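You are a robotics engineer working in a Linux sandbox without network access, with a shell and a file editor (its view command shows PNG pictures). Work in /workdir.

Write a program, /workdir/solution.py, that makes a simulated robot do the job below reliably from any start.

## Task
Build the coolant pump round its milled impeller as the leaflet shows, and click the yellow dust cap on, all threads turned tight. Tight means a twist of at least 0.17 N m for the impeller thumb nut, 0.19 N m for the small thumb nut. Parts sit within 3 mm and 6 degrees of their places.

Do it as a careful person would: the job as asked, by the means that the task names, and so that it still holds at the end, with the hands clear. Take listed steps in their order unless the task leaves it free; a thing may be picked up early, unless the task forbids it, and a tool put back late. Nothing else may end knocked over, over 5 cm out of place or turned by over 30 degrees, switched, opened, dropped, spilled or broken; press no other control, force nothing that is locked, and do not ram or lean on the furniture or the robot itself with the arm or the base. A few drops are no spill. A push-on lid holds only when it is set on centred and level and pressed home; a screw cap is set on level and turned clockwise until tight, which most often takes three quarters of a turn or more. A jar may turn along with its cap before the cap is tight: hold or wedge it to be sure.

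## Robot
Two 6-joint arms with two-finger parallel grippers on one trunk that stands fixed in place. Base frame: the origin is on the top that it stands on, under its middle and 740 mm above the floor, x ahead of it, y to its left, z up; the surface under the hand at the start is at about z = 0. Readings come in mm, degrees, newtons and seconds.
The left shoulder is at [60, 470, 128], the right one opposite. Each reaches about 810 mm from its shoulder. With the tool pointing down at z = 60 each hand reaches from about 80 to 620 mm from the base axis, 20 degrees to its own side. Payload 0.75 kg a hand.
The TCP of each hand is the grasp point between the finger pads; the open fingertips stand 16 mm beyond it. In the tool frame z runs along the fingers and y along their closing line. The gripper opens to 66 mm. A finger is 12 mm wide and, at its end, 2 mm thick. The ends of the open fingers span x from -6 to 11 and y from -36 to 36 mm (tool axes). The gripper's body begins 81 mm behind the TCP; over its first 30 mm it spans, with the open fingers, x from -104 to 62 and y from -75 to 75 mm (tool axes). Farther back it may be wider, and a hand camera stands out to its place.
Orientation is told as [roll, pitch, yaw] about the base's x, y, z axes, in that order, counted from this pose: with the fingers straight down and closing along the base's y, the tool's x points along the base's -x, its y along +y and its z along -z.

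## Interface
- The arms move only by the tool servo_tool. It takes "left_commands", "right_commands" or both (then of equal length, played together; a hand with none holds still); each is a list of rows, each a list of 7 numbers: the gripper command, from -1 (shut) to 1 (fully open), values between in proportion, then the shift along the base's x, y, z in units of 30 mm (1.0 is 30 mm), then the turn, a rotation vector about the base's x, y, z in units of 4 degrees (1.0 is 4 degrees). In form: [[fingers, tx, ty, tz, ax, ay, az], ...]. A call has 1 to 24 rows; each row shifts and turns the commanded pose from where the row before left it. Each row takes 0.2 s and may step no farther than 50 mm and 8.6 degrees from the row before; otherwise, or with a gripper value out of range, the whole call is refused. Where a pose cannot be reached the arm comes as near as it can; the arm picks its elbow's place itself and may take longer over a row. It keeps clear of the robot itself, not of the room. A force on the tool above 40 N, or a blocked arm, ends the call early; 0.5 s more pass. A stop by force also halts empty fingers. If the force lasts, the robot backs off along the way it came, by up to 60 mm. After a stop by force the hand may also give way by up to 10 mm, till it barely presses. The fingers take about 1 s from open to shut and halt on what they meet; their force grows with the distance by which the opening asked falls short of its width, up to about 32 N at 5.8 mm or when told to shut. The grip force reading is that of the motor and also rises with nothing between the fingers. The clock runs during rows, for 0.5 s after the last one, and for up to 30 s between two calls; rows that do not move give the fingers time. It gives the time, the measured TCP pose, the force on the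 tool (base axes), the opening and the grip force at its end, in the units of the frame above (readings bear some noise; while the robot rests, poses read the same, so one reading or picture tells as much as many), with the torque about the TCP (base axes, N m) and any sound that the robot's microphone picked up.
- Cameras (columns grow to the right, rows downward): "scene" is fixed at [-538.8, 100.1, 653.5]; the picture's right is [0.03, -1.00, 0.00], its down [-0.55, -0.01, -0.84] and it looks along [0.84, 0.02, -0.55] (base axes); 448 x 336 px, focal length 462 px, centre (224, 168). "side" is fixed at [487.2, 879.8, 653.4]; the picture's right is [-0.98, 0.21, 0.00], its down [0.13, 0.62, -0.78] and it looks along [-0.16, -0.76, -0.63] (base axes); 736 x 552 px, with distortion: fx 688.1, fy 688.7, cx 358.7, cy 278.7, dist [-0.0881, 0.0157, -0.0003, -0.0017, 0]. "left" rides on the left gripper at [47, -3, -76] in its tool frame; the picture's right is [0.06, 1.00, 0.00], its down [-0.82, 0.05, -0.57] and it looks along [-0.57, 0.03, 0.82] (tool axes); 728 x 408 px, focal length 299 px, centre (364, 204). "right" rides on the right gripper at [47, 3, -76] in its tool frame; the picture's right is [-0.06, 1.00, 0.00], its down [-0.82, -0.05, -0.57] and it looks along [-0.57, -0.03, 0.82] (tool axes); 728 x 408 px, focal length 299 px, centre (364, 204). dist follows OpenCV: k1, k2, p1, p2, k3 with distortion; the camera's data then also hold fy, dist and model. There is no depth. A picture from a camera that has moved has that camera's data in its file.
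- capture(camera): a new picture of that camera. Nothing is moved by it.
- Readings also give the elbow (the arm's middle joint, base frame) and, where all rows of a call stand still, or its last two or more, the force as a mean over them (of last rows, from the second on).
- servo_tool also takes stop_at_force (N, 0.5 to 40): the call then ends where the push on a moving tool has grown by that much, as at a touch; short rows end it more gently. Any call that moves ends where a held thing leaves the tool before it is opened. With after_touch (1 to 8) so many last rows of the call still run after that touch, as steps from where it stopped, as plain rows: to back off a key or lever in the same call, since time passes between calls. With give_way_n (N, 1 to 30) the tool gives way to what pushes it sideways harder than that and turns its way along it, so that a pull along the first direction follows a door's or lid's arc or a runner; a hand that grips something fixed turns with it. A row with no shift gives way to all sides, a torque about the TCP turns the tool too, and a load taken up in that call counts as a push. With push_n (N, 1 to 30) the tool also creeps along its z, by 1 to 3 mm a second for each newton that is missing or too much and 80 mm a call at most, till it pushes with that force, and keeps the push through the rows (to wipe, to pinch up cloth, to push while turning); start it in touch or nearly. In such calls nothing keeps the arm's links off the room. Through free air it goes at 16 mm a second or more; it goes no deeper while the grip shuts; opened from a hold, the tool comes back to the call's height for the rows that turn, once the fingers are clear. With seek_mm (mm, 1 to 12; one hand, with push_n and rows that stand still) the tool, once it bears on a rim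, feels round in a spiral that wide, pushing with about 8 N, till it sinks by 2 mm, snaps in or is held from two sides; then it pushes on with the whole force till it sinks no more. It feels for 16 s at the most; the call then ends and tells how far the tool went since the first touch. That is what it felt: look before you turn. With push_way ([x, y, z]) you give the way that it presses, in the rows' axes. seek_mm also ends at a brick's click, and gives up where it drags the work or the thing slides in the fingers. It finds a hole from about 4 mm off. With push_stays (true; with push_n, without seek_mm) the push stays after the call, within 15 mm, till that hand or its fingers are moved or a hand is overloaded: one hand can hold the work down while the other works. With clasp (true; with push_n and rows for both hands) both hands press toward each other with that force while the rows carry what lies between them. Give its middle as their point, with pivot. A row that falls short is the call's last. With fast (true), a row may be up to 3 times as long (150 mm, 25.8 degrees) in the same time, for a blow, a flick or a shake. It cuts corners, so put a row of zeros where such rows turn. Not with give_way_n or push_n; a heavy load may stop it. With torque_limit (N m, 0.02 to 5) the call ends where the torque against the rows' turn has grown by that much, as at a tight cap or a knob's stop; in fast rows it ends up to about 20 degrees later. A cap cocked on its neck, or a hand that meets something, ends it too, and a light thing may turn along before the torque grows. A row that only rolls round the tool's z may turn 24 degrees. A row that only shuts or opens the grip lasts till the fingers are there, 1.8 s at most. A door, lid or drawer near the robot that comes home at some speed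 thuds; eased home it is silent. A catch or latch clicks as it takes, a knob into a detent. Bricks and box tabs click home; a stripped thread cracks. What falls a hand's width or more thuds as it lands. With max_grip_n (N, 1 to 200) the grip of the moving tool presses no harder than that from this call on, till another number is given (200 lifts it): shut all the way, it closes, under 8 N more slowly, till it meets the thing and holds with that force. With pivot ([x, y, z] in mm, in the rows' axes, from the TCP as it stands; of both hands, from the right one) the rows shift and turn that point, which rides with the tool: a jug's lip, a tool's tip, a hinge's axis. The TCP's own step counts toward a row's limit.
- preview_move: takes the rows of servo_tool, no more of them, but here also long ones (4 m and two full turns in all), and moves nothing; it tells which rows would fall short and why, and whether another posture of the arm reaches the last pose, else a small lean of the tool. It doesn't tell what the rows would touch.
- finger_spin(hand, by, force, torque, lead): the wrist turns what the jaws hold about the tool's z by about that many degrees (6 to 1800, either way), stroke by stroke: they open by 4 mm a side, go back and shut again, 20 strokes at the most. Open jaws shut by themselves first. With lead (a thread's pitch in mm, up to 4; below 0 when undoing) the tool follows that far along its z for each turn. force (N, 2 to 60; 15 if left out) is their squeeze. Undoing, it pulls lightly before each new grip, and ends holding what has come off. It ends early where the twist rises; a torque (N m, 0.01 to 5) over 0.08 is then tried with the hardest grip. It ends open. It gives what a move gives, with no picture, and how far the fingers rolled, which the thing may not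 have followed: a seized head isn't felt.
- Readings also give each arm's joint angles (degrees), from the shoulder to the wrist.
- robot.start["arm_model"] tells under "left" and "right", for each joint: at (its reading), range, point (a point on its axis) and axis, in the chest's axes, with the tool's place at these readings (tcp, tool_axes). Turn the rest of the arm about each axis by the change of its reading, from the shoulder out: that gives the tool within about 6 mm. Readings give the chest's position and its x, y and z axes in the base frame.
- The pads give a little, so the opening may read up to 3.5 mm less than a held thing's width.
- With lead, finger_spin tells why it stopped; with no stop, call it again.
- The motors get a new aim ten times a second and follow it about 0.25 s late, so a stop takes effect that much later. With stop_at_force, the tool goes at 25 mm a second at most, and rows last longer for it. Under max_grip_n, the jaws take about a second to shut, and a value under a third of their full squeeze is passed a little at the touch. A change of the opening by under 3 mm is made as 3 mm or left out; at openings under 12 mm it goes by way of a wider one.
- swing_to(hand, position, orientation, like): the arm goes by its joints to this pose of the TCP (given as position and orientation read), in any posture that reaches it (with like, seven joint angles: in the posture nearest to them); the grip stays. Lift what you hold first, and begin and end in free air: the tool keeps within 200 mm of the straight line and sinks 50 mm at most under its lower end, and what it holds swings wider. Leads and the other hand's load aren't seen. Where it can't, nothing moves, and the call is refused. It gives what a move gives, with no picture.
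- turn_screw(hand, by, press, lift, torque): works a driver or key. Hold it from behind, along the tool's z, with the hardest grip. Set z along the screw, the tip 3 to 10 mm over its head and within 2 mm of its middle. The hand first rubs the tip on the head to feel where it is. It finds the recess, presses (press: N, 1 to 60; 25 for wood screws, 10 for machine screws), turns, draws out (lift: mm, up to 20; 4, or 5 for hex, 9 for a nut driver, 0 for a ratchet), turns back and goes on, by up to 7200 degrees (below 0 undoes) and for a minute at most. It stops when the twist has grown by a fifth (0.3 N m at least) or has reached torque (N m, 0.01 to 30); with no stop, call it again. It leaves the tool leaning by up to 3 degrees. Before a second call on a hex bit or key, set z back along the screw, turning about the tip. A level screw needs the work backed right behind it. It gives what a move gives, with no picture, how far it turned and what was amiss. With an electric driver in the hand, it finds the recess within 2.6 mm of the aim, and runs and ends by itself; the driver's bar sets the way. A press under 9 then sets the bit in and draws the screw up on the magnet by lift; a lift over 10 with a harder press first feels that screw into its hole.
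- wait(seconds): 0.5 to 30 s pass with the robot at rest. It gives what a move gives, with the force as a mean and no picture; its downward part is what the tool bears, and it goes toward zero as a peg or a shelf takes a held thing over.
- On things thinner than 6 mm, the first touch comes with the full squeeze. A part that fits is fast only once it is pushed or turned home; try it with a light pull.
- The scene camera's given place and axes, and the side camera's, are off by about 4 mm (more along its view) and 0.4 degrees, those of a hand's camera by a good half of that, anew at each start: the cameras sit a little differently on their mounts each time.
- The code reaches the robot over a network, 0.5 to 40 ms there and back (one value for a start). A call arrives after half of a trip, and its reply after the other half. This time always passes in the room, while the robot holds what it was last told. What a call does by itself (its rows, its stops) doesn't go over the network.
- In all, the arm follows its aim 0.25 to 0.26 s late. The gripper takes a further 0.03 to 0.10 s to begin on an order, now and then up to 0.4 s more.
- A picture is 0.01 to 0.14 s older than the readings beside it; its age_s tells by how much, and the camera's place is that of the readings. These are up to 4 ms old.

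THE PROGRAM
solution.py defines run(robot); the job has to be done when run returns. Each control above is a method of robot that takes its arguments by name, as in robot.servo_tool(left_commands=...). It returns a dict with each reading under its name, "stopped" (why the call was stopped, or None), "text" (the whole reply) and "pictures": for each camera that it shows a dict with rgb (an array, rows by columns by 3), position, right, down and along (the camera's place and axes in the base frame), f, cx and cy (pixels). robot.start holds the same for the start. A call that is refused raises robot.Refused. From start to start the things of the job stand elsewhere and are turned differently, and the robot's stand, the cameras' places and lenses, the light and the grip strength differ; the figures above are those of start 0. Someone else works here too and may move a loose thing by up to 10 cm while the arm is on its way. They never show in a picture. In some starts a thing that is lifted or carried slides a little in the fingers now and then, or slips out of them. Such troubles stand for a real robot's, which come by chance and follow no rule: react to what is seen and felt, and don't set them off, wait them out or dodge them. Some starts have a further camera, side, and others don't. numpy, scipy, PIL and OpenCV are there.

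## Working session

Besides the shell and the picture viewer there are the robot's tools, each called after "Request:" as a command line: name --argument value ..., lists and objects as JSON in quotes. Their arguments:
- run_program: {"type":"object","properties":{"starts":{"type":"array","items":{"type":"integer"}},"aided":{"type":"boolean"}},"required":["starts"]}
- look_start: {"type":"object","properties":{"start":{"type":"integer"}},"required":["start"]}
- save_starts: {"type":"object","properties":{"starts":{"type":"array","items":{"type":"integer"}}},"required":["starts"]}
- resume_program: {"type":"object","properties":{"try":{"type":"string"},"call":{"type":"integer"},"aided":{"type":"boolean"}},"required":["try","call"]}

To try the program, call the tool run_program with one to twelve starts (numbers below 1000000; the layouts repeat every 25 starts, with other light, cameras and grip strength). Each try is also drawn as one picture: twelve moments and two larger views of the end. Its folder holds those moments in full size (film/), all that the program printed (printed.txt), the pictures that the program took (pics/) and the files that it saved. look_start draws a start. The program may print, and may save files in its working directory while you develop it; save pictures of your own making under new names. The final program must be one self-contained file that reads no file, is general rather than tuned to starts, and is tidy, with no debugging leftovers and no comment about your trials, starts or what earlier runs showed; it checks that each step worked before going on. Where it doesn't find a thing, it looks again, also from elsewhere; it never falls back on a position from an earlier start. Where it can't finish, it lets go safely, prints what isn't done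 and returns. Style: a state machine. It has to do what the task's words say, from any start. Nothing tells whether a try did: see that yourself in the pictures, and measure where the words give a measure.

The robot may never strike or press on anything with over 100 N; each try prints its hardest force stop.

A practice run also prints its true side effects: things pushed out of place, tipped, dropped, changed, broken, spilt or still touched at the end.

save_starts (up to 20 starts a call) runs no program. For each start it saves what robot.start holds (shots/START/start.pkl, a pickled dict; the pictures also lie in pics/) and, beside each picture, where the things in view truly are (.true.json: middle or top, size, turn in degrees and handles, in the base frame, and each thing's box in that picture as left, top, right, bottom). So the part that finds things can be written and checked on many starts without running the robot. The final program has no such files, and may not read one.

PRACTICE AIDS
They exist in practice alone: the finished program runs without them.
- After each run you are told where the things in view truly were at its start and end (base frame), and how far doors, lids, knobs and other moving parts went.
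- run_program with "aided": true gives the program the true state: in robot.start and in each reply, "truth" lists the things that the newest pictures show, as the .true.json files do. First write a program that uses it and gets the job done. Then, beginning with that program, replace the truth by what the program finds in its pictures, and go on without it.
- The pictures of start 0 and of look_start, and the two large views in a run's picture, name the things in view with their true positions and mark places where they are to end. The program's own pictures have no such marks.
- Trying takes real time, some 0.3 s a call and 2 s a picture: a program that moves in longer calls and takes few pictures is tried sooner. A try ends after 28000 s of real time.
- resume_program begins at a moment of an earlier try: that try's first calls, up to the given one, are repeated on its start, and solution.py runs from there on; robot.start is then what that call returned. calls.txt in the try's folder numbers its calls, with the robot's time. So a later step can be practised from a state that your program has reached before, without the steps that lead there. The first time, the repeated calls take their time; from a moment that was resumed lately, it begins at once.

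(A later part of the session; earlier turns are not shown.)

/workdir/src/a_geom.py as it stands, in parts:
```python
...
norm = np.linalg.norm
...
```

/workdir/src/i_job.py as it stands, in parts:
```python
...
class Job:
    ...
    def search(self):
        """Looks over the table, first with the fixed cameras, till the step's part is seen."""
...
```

```bash
cd /workdir && ls runs/041_start714 && ls runs/041_start714/pics | wc -l && ls runs/041_start714/film && head -c 2500 runs/041_start714/calls.txt && cat runs/041_start714/printed.txt
```

```text
calls.txt
film
film.png
pics
printed.txt
solution.py
260
00_0s.png
01_30s.png
02_78s.png
03_115s.png
04_160s.png
05_223s.png
06_346s.png
07_479s.png
08_591s.png
09_695s.png
10_852s.png
11_993s.png
1 2.2 s swing_to
2 2.2 s preview_move
3 4.6 s servo_tool
4 5.4 s swing_to
5 5.4 s preview_move
6 7.5 s servo_tool
7 7.6 s capture
8 7.6 s capture
9 12.9 s swing_to
10 12.9 s preview_move
11 15.2 s servo_tool
12 15.3 s capture
13 15.6 s preview_move
14 18.5 s servo_tool
15 18.5 s capture
16 18.9 s preview_move
17 23.5 s servo_tool
18 24.2 s servo_tool
19 24.3 s capture
20 25.3 s preview_move
21 28.9 s servo_tool
22 29.7 s swing_to
23 29.7 s preview_move
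24 31.9 s servo_tool
25 31.9 s capture
26 32.2 s preview_move
27 35.1 s servo_tool
28 35.2 s capture
29 35.5 s preview_move
30 40.0 s servo_tool
31 41.0 s servo_tool
32 41.0 s capture
33 42.5 s preview_move
34 45.3 s servo_tool
35 45.3 s capture
36 45.9 s preview_move
37 47.1 s servo_tool
38 47.8 s servo_tool
39 49.4 s servo_tool
40 49.4 s capture
41 50.6 s servo_tool
42 51.5 s servo_tool
43 52.5 s servo_tool
44 53.2 s servo_tool
45 55.8 s servo_tool
46 55.8 s capture
47 59.2 s servo_tool
48 60.5 s servo_tool
49 60.6 s capture
50 62.9 s preview_move
51 65.4 s servo_tool
52 65.4 s capture
53 66.5 s servo_tool
54 67.2 s servo_tool
55 68.2 s servo_tool
56 69.2 s servo_tool
57 69.2 s capture
58 70.2 s servo_tool
59 70.2 s capture
60 73.1 s servo_tool
61 73.1 s capture
62 74.1 s servo_tool
63 75.0 s servo_tool
64 76.0 s servo_tool
65 77.1 s servo_tool
66 78.3 s servo_tool
67 79.4 s servo_tool
68 80.6 s servo_tool
69 81.7 s servo_tool
70 82.9 s servo_tool
71 84.0 s servo_tool
72 85.2 s servo_tool
73 86.1 s servo_tool
74 87.1 s servo_tool
75 88.0 s servo_tool
76 89.0 s servo_tool
77 89.9 s servo_tool
78 90.8 s servo_tool
79 93.4 s servo_tool
80 93.4 s capture
81 94.1 s preview_move
82 96.7 s servo_tool
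83 97.5 s swing_to
84 97.5 s preview_move
85 99.7 s servo_tool
86 99.7 s capture
87 100.3 s preview_move
88 101.5 s servo_tool
89 102.2 s servo_tool
90 103.8 s servo_tool
91 103.8 s capture
92 105.0 s servo_tool
93 106.0 s servo_tool
94 106.7 s servo_tool
95 107.5 s servo_tool
96 108.6 s servo_tool
97 108.7 s capture
98 110.0 s servo_tool
99 111.4 s servo_tool
100 111.4 s capture
101 111.6 s preview_move
102 113.9 s servo_tool
103 114.0 s capture
104 115.1 s servo_tool
105 115.8 s servo_tool
106 117.0 s servo_tool
107 117.9 s servo_tool
108 117.9 s capture
109 119.2 s servo_tool
110 119.2 s capture
111 120.2 s servo_tool
112 120.2 s capture
113 121.2 s servo_tool
114 122.1 s servo_tool
115 123.1 s servo_tool
116 124.0 s servo_tool
117 125.2 s servo_tool
118 126.3 s servo_tool
119 127.5 s servo_tool
120 128.6 s servo_The pump is built.
```

View /workdir/runs/041_start714/film.png

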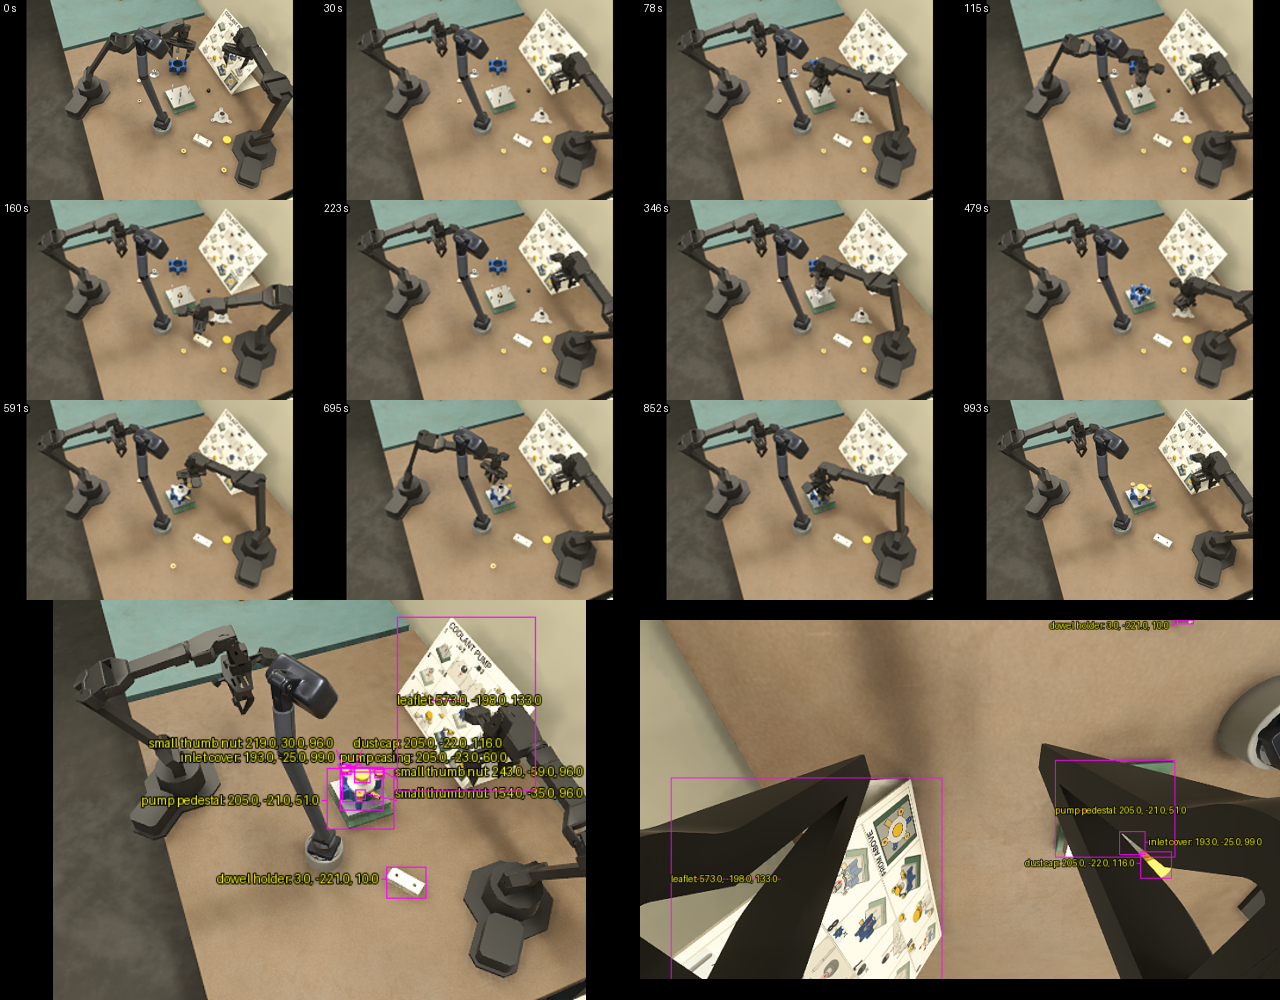

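```bash
cd /workdir && ls runs/041_start714/pics | head -20 && cat runs/041_start714/pics/$(ls runs/041_start714/pics | grep json | sed -n 20p) && cat src/e_arm.py
```

```text
000_left.json
000_left.png
000_right.json
000_right.png
000_scene.json
000_scene.png
000_side.json
000_side.png
008_scene.json
008_scene.png
009_side.json
009_side.png
014_left.json
014_left.png
018_left.json
018_left.png
023_left.json
023_left.png
030_right.json
030_right.png
{"position": [192.7, -63.4, 197.1], "right": [-0.961, 0.2763, 0.0013], "down": [0.2279, 0.7899, 0.5693], "along": [0.1563, 0.5474, -0.8221], "f": 298.8, "cx": 364.0, "cy": 204.0, "age_s": 0.036}# ---------------------------------------------------------------------- arms

def spin(axis, angles):
    """Turns about the y (1) or z (2) axis, for an array of angles."""
    i, j = (axis + 1) % 3, (axis + 2) % 3
    a = np.radians(angles)
    R = np.zeros(a.shape + (3, 3))
    R[..., axis, axis] = 1
    R[..., i, i] = R[..., j, j] = np.cos(a)
    R[..., j, i] = np.sin(a)
    R[..., i, j] = -np.sin(a)
    return R


class Linkage:
    """An arm's ideal geometry. Its angles are waist, shoulder, elbow, roll, pitch and twist."""

    def __init__(self, model, chest):
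        points = np.array(model["point"], float)
        self.shoulder = points[1] + chest
        upper = points[3] - points[1]
        self.upper = rot([0, -model["at"][1], 0]) @ [np.hypot(*upper[:2]) * np.sign(model["at"][1] + 11.2), 0, upper[2]]
        self.fore, self.hand = norm(points[5] - points[3]), norm(model["tcp"] - points[5])

    def joints(self, angles):
        """The elbow, the wrist and the tool's pose, for one set of angles or many."""
        a = np.moveaxis(np.asarray(angles, float), -1, 0)
        waist = spin(2, a[0])
        forearm = waist @ spin(1, a[1] + a[2])
        elbow = self.shoulder + waist @ spin(1, a[1]) @ self.upper
        wrist = elbow + self.fore * forearm[..., 2]
        T = np.zeros(a[0].shape + (4, 4))
        T[..., :3, :3] = forearm @ spin(2, a[3]) @ spin(1, a[4]) @ spin(2, a[5])
        T[..., :3, 3], T[..., 3, 3] = wrist + self.hand * T[..., :3, 2], 1
        return elbow, wrist, T

    def forward(self, angles):
        return self.joints(angles)[2]

    def solve(self, T):
        """The angles for one pose or many; out of reach, the arm is stretched toward it."""
        x, y, z = np.moveaxis(T[..., :3, 3] - self.hand * T[..., :3, 2] - self.shoulder, -1, 0)
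        span, upper, crook = np.sqrt(x * x + y * y + z * z), norm(self.upper), bearing(self.upper[::-2])
        bend = np.arccos(np.clip((span ** 2 - upper ** 2 - self.fore ** 2) / (2 * upper * self.fore), -1, 1))
        lean = np.arctan2(np.hypot(x, y), z) - np.arctan2(self.fore * np.sin(bend), upper + self.fore * np.cos(bend))
        waist, shoulder, elbow = np.degrees(np.arctan2(y, x)), np.degrees(lean) - crook, np.degrees(bend) + crook
        R = np.swapaxes(spin(2, waist) @ spin(1, shoulder + elbow), -1, -2) @ T[..., :3, :3]
        wrist = np.degrees([np.arctan2(R[..., 1, 2], R[..., 0, 2]), np.arccos(np.clip(R[..., 2, 2], -1, 1)),
                            np.arctan2(R[..., 2, 1], -R[..., 2, 0])])
        return np.stack([waist, shoulder, elbow, *wrist], -1)


class Calibration:
    """A Kalman filter that learns, from pictures of the pedestal, where it stands and how the arms err.

    For each arm: six offsets of the joints, six of its foot, and six for the coarseness of the present
    readings. Then the pedestal's x, y and turn.
    """

    COARSE = 0.045
    SPREAD = [1.0, 0.5, 0.5, 2.0, 2.0, 4.0] + [1.2, 1.2, 1.0, 0.2, 0.2, 0.2] + [COARSE] * 6
    DRIFT = [0.01] * 6 + [0.03] * 3 + [0.005] * 3 + [0] * 6

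    def __init__(self):
        self.state = np.zeros(39)
        self.doubt = np.diag(np.r_[self.SPREAD, self.SPREAD, 50, 50, 20] ** 2)

    def errors(self, arm, state=None):
        part = (self.state if state is None else state)[18 * arm.number:]
        foot = pose(arm.linkage.shoulder)
        return part[:6] + part[12:18], nudge(foot, part[6:12]) @ inverse(foot)

    def pedestal(self, state=None):
        x, y, turn = (self.state if state is None else state)[36:]
        return pose([x, y, 0], rot_z(turn))

    def forget(self, numbers, values, spreads):
        self.state[numbers] = values
        self.doubt[numbers, :] = self.doubt[:, numbers] = 0
        self.doubt[numbers, numbers] = np.square(spreads)

    def pedestal_anew(self, T):
        self.forget([36, 37, 38], [T[0, 3], T[1, 3], bearing(T[:3, 0])], [50, 50, 20])

    def arm_anew(self, arm):
        self.forget(18 * arm.number + np.arange(18), 0, self.SPREAD)
        arm.calibrated = False

    def pedestal_nudged(self):
        self.doubt[36:, 36:] += np.diag([0.8, 0.8, 0.4]) ** 2

    def joints_moved(self, arm, moved):
        self.forget(18 * arm.number + 12 + np.flatnonzero(moved), 0, self.COARSE)

    def learn(self, arm, fit, gate):
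        """Takes in a fit of the pedestal, unless it is too unlikely. Tells whether it did."""
        def miss(state):
            offsets, foot = self.errors(arm, state)
            camera = foot @ arm.linkage.forward(arm.angles + offsets) @ arm.mount
            return step_between(fit.T, inverse(camera) @ self.pedestal(state))

        noise = 2 * np.linalg.inv(fit.information) + np.diag([0.12, 0.12, 0.2, 0.06, 0.06, 0.04]) ** 2
        doubt = self.doubt + np.diag(np.r_[self.DRIFT, self.DRIFT, 0.05, 0.05, 0.03] ** 2)
        state, J = self.state, np.zeros((6, 39))
        for _ in range(3):
            now = miss(state)
            for i in np.r_[18 * arm.number + np.arange(18), 36:39]:
                J[:, i] = (miss(state + 0.01 * (np.arange(39) == i)) - now) / 0.01
            news, weight = J @ (state - self.state) - now, np.linalg.inv(J @ doubt @ J.T + noise)
            gain = doubt @ J.T @ weight
            state = self.state + gain @ news
        if news @ weight @ news > gate:
            return False
        self.state, self.doubt = state, doubt - gain @ J @ doubt
        self.doubt = (self.doubt + self.doubt.T) / 2
        return True


class Trouble(Exception):
    """A move did not go as it should."""


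class NoWay(Trouble):
    """The robot's own body or its joints bar every way to a pose."""


class Arm:
    """One arm. Poses are true ones, as far as the calibration knows; angles are those of the motors.

    A soft joint with friction rests off its aim: by its droop, and by its play times slack, which is
    1 or -1 after it has moved, less after its aim has turned back, and more while it presses on something.
    """

    FINE = np.array([0.04, 0.08, 0.05, 0.04, 0.04, 0.12])
    LOWEST = np.array([-172, -100, 30, -170, 10, -168])
    HIGHEST = np.array([172, 68, 168, 170, 122, 168])
    OPEN = 66.0

    def __init__(self, robot, hand, calibration):
        self.robot, self.hand, self.calibration = robot, hand, calibration
        self.number = list(MOUNTS).index(hand)
        self.linkage = Linkage(robot.start["arm_model"][hand], np.array(robot.start["chest position"], float))
        self.angles, self.trim = np.zeros(6), np.zeros(6)       # trim is what the model of the droop misses
        self.opening, self.mount, self.calibrated = self.OPEN, MOUNTS[hand], False
        self.load, self.held = None, None       # the thing in the fingers, and its pose in the tool frame
        self.view = None                        # a picture with open fingers, for judging what others would show
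        self.snapped = False                    # whether something has been heard to snap home
        self.take_readings(robot.start)
        self.aim, self.adrift = self.angles + self.droop(self.angles), True

    def take_readings(self, reply):
        axes = Rotation.from_euler("xyz", reply[self.hand + "_orientation"], degrees=True).as_matrix() @ DOWN
        before, self.angles = self.angles, self.linkage.solve(pose(reply[self.hand + "_position"], axes))
        self.calibration.joints_moved(self, np.abs(self.angles - before) > self.FINE)
        self.width, self.reply = reply[self.hand + "_width"], reply
        self.snapped |= any(line.startswith("heard") and "snap" in line for line in reply.get("text", "").splitlines())

    def pose_at(self, angles):
        offsets, foot = self.calibration.errors(self)
        return foot @ self.linkage.forward(angles + offsets)

    def angles_for(self, T):
        offsets, foot = self.calibration.errors(self)
        return self.linkage.solve(inverse(foot) @ T) - offsets

    def allows(self, angles):
        within = ((angles > self.LOWEST) & (angles < self.HIGHEST)).all(-1)
        return within & (angles[..., 2] < 177 + 0.41 * angles[..., 1])

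    @property
    def pose(self):
        return self.pose_at(self.angles)

    def miss(self, T, point):
        """The way from a point of the tool to where it is at pose T."""
        return carry(T, point) - carry(self.pose, point)

    @property
    def torque(self):
        """The twist with which the hand's load resists a clockwise turn."""
        return -float(np.dot(self.reply[self.hand + "_wrist_torque"], self.linkage.forward(self.angles)[:3, 2]))

    @property
    def push(self):
        """The force with which the hand presses down."""
        return self.reply[self.hand + "_ft_force"][2]

    def droop(self, angles):
        elbow, wrist, T = self.linkage.joints(angles)
        elbow, wrist, tool = (norm((point - self.linkage.shoulder)[:2]) for point in (elbow, wrist, T[:3, 3]))
        elbow *= np.sign(angles[1] + bearing(self.linkage.upper[::-2]))
        weight = self.load.kind.weight if self.load else 0
        return np.array([0, -0.0028 * wrist - weight * tool / 2300,
                         -0.00115 * (wrist - elbow) - weight * (tool - elbow) / 4000, 0, -0.06, 0])

    def play(self, angles):
        radius = norm((self.linkage.joints(angles)[1] - self.linkage.shoulder)[:2])
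        return np.array([0.12, 0.27 + 0.0019 * radius, 0.46, 0.1, 0.24, 0.16])

    def aim_for(self, angles, slack):
        return angles + self.droop(angles) + self.trim + slack * self.play(angles)

    @property
    def slack(self):
        return (self.aim - self.aim_for(self.angles, 0)) / self.play(self.angles)

    def balls(self, angles, width, load=True):
        """The middles and radii of balls that fill the arm, the hand and its load, for a list of angles."""
        offsets, foot = self.calibration.errors(self)
        elbow, wrist, T = self.linkage.joints(np.asarray(angles) + offsets)
        hand = hand_balls(width)
        if load and self.load:
            part = self.load.kind.balls()
            hand = np.vstack([hand, np.c_[carry(self.held, part[:, :3]), part[:, 3]]])
        along = np.linspace(0, 1, 6)[:, None]
        middles = np.concatenate([hand[:, :3] @ np.swapaxes(T[:, :3, :3], 1, 2) + T[:, None, :3, 3],
                                  elbow[:, None] * (1 - along) + wrist[:, None] * along], 1)
        return carry(foot, middles), np.r_[hand[:, 3], np.full(6, 38.0)]

    def look(self):
        return self.mounted(Picture(self.robot.capture(camera=self.hand)["pictures"][self.hand]))

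    def mounted(self, picture, width=None):
        """Gives a picture of this hand's camera its place, and masks the fingers."""
        picture.camera, picture.doubt = self.pose @ self.mount, (2, 0.4, 0.4) if self.calibrated else (15, 4, 4)
        covered = np.zeros_like(picture.free)
        for outline in finger_outlines(width or self.width):
            cv2.fillPoly(covered, [np.round(picture.project(carry(inverse(self.mount), outline))).astype(np.int32)], 1)
        picture.free = 1 - cv2.dilate(covered, np.ones((7, 7), np.uint8))
        return picture

    def find_mount(self, picture):
        """Finds from the fingers' outlines how the camera sits on the hand."""
        fit = picture.fit(fingers_shape(self.width), inverse(MOUNTS[self.hand]), (2, 2, 2, 0.25, 0.25, 0.25),
                          reaches=(20, 10, 5, 2.5, 1.5))
        if fit.share > 0.7:
            self.mount = inverse(fit.T)
        return fit.share > 0.7

    def anchor(self):
        """Makes the robot's aim known again after a call that ended early, without moving the arm."""
        if self.adrift:
            aim = self.aim_for(self.angles, 0)
            T = self.linkage.forward(aim)
            orientation = Rotation.from_matrix(T[:3, :3] @ DOWN).as_euler("xyz", degrees=True)
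            try:
                reply = self.robot.swing_to(hand=self.hand, position=T[:3, 3].tolist(),
                                            orientation=orientation.tolist(),
                                            like=list(self.reply[self.hand + "_joint angles"]))
            except self.robot.Refused:
                return
            self.take_readings(reply)
            self.aim, self.adrift = aim, bool(reply["stopped"])

    def rows(self, aims):
        poses = self.linkage.forward(np.array(aims))
        return [[self.opening / 33 - 1, *((B[:3, 3] - A[:3, 3]) / 30).tolist(),
                 *(rotvec(B[:3, :3] @ A[:3, :3].T) / 4).tolist()] for A, B in zip(poses, poses[1:])]

    def reaches(self, path):
        """Asks the robot whether it can go through a list of angles."""
        self.anchor()
        path = np.array([self.angles, *path])[np.unique(np.linspace(0, len(path), 25).round().astype(int))]
        rows = self.rows([self.aim, *(self.aim_for(b, np.sign(b - a)) for a, b in zip(path, path[1:]))])
        text = self.robot.preview_move(**{self.hand + "_commands": rows})["text"]
        if "fall short" in text: note("  preview", text[:260].replace("\n", " "))  #dbg
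        return "fall short" not in text

    def send(self, aims, told=np.zeros(6), way=np.zeros(6), **options):
        """Takes the aim through a list of angles, so that the joints move as told, at last in the given way.

        Tells whether the call ran to its end.
        """
        start = self.angles
        reply = self.robot.servo_tool(**{self.hand + "_commands": self.rows([self.aim, *aims])}, **options)
        self.take_readings(reply)
        self.calibration.joints_moved(self, np.abs(told) > self.FINE)
        if reply["stopped"] or "short by" in reply["text"]:
            note("  stopped:", reply["stopped"] or [l[:400] for l in reply["text"].splitlines() if "short by" in l], level=2 if options else 0)  #dbg
            self.aim, self.adrift = self.angles, True
            self.check_load()
            return False
        JOINTS.append((SPY.n, self.hand, self.aim, aims[-1], start, self.angles, told, self.trim, self.droop(self.angles), self.reply[self.hand + "_ft_force"], len(aims)))  #dbg
        self.aim = aims[-1]
        free = (np.abs(told) > 0.1) & (np.abs(self.angles - start - told) < 0.4 * np.abs(told))
        limit = 0.1 + 0.4 * self.play(self.angles)
        self.trim = np.clip(self.trim + free * (self.aim - self.aim_for(self.angles, way)), -limit, limit)
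        self.check_load()
        return True

    def check_load(self):
        left = "held thing left" in (self.reply["stopped"] or "")
        if self.load and (left or self.width < 0.4 * self.load.kind.width):
            raise Trouble(f"the {self.load.kind.name} has slipped out of the fingers")

    def bridge(self, start, end, shift=46, turn=8):
        """Angles from start to end that lie a row apart at most."""
        step = step_between(*self.linkage.forward(np.array([start, end])))
        return list(np.linspace(start, end, int(max(norm(step[:3]) / shift, norm(step[3:]) / turn)) + 2)[1:])

    def follow(self, path):
        """Takes the joints through a list of angles, making up for the play wherever one turns back."""
        self.anchor()
        path = list(path)
        while path:
            start, slack, reached, aims = self.angles, np.clip(self.slack, -1, 1), self.angles, []
            while path and len(aims) < 20:
                step = path.pop(0) - reached
                moving = np.abs(step) > self.FINE
                slack, reached = np.where(moving, np.sign(step), slack), reached + step * moving
                aims += self.bridge(aims[-1] if aims else self.aim, self.aim_for(reached, slack))
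            if not self.send(aims[:24], reached - start, slack):
                return False
        return True

    def sweep(self, stations):
        """A smooth list of angles through the stations, a row apart."""
        stations = np.array([self.angles, *stations])
        legs = [np.linspace(a, b, 12, endpoint=False) for a, b in zip(stations, stations[1:])]
        fine = np.vstack([*legs, stations[-1]])
        poses = self.linkage.forward(fine)
        shifts = norm(np.diff(poses[:, :3, 3], axis=0), axis=1)
        turns = norm(rotvec(poses[1:, :3, :3] @ np.swapaxes(poses[:-1, :3, :3], 1, 2)), axis=1)
        rows = np.r_[0, np.cumsum(np.maximum(shifts / 40, turns / 7) + 1e-9)]
        marks = np.linspace(0, 1, int(rows[-1]) + 3)
        marks = rows[-1] * np.interp(marks, (0, marks[1], marks[-2], 1), (0, marks[1] / 2, (marks[-2] + 1) / 2, 1))
        return np.array([np.interp(marks[1:], rows, column) for column in fine.T]).T

    def glide(self, T, pace=12.0):
        """Goes to a pose along a straight line, by pace mm a row."""
        start = self.pose
        step = step_between(start, T)
        count = int(max(norm(step[:3]) / pace, norm(step[3:]) / 6)) + 1
        return self.follow([self.angles_for(nudge(start, step * (k + 1) / count)) for k in range(count)])

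    def rise(self, height, pace=10.0):
        """Goes straight up till the tool is that high."""
        goal = shifted(self.pose, [0, 0, height - self.pose[2, 3]])
        for _ in range(3):
            if self.pose[2, 3] < height - 5:
                self.glide(goal, pace)

    def creep(self, step, pace=3.0):
        """Shifts the tool without turning it. Only the waist's play is made up for, so that this
        is exact as long as the tool goes on sinking."""
        self.anchor()
        goal = self.angles_for(shifted(self.pose, step))
        now, then = self.linkage.forward(np.array([self.angles, goal]))[:, :3, 3]
        step, told, slack = then - now, goal - self.angles, self.slack[0]
        if abs(told[0]) > self.FINE[0] and np.sign(told[0]) * slack < 1:
            loose = np.radians((np.sign(told[0]) - slack) * self.play(goal)[0])
            step += np.cross(UP, now - self.linkage.shoulder) * loose
        start, count = self.linkage.forward(self.aim), min(int(norm(step) / pace) + 1, 24)
        return self.send([self.linkage.solve(shifted(start, step * (k + 1) / count)) for k in range(count)],
                         told, np.sign(told))

    def ease(self, slack=0.9):
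        """Takes back so much of the aim that the tool no longer presses."""
        self.anchor()
        self.send(self.bridge(self.aim, self.aim_for(self.angles, np.clip(self.slack, -slack, slack)), shift=4))

    def twist(self, by, pace=23.0, **options):
        """Turns the last joint alone, by pace degrees a row; clockwise from above is positive."""
        self.anchor()
        turn = np.array([0, 0, 0, 0, 0, by])
        aims = np.linspace(self.aim, self.aim + turn, int(abs(by) / pace) + 2)[1:]
        return self.send(aims, turn, np.sign(turn), **options)

    def seek(self, force):
        """Lets the robot feel round for the hole beneath the load, and push it in."""
        self.send([self.aim], push_n=force, seek_mm=3, push_way=[0, 0, -1])
        self.aim, self.adrift = self.aim_for(self.angles, 0), True

    def grip(self, opening, force=200):
        self.opening = float(np.clip(opening, 0, self.OPEN))
        self.send([self.aim], max_grip_n=force)
```

```bash
cd /workdir && cat > tmp/inner.py <<'EOF'
import sys,glob,json,numpy as np,cv2
run=sys.argv[1]
PED={0:None}
import re
peds=json.loads(sys.argv[2])
tiles=[];ends=[]
for d in sorted(glob.glob(f'runs/{run}_start*')):
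    s=d.split('start')[1]; P=np.array([*peds[s],65.])
    cands=[]
    for j in sorted(glob.glob(d+'/pics/*.json'),key=lambda p:int(p.split('/')[-1].split('_')[0])):
        if not re.search('_(left|right)',j): continue
        c=json.load(open(j)); pos=np.array(c['position'])
        if np.linalg.norm(pos[:2]-P[:2])>110 or pos[2]>300: continue
        R=np.array([c['right'],c['down'],c['along']]); v=R@(P-pos)
        u=v[:2]/v[2]*c['f']+[c['cx'],c['cy']]
        im=cv2.imread(j[:-5]+'.png')
        r=int(85/v[2]*c['f'])
        crop=cv2.getRectSubPix(im,(2*r,2*r),(float(u[0]),float(u[1])))
        b,g,rr=[crop[...,i].astype(int) for i in range(3)]
        cands.append((j,crop,((b>rr+35)&(b>g+15)).mean()))
    first=next(i for i,c in enumerate(cands) if c[2]>0.08)
    for lst,c in((tiles,cands[first-1]),(ends,cands[-1])):
        t=cv2.resize(c[1],(330,330),interpolation=cv2.INTER_CUBIC); cv2.putText(t,s+' '+c[0].split('/')[-1][:-5],(4,16),0,0.55,(0,0,255),2); lst.append(t)
for name,lst in(('inner',tiles),('ends',ends)):
    while len(lst)%4: lst.append(np.zeros_like(lst[0]))
    cv2.imwrite(f'tmp/{name}_{run}.png',np.vstack([np.hstack(lst[i:i+4]) for i in range(0,len(lst),4)]))
EOF
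python3 tmp/inner.py 041 '{"712":[276,49],"713":[276,50],"714":[205,-21],"715":[310,80],"716":[310,80],"717":[276,120],"718":[276,120],"719":[276,50],"720":[276,120],"721":[240,14],"722":[276,49],"723":[310,80]}'
```

```text
Traceback (most recent call last):
  File "/workdir/tmp/inner.py", line 18, in <module>
    crop=cv2.getRectSubPix(im,(2*r,2*r),(float(u[0]),float(u[1])))
cv2.error: OpenCV(4.12.0) /io/opencv/modules/core/src/matrix.cpp:246: error: (-215:Assertion failed) s >= 0 in function 'setSize'
```

View /workdir/tmp/inner_041.png

```text
The path /workdir/tmp/inner_041.png does not exist. Please provide a valid path.
```

View /workdir/tmp/ends_041.png

```text
The path /workdir/tmp/ends_041.png does not exist. Please provide a valid path.
```

```bash
cd /workdir && sed -i 's/^        u=v\[:2\]/        if v[2]<40: continue\n        u=v[:2]/' tmp/inner.py && python3 tmp/inner.py 041 '{"712":[276,49],"713":[276,50],"714":[205,-21],"715":[310,80],"716":[310,80],"717":[276,120],"718":[276,120],"719":[276,50],"720":[276,120],"721":[240,14],"722":[276,49],"723":[310,80]}' && ls tmp/*041*
```

```text
tmp/ends_041.png
tmp/inner_041.png
```

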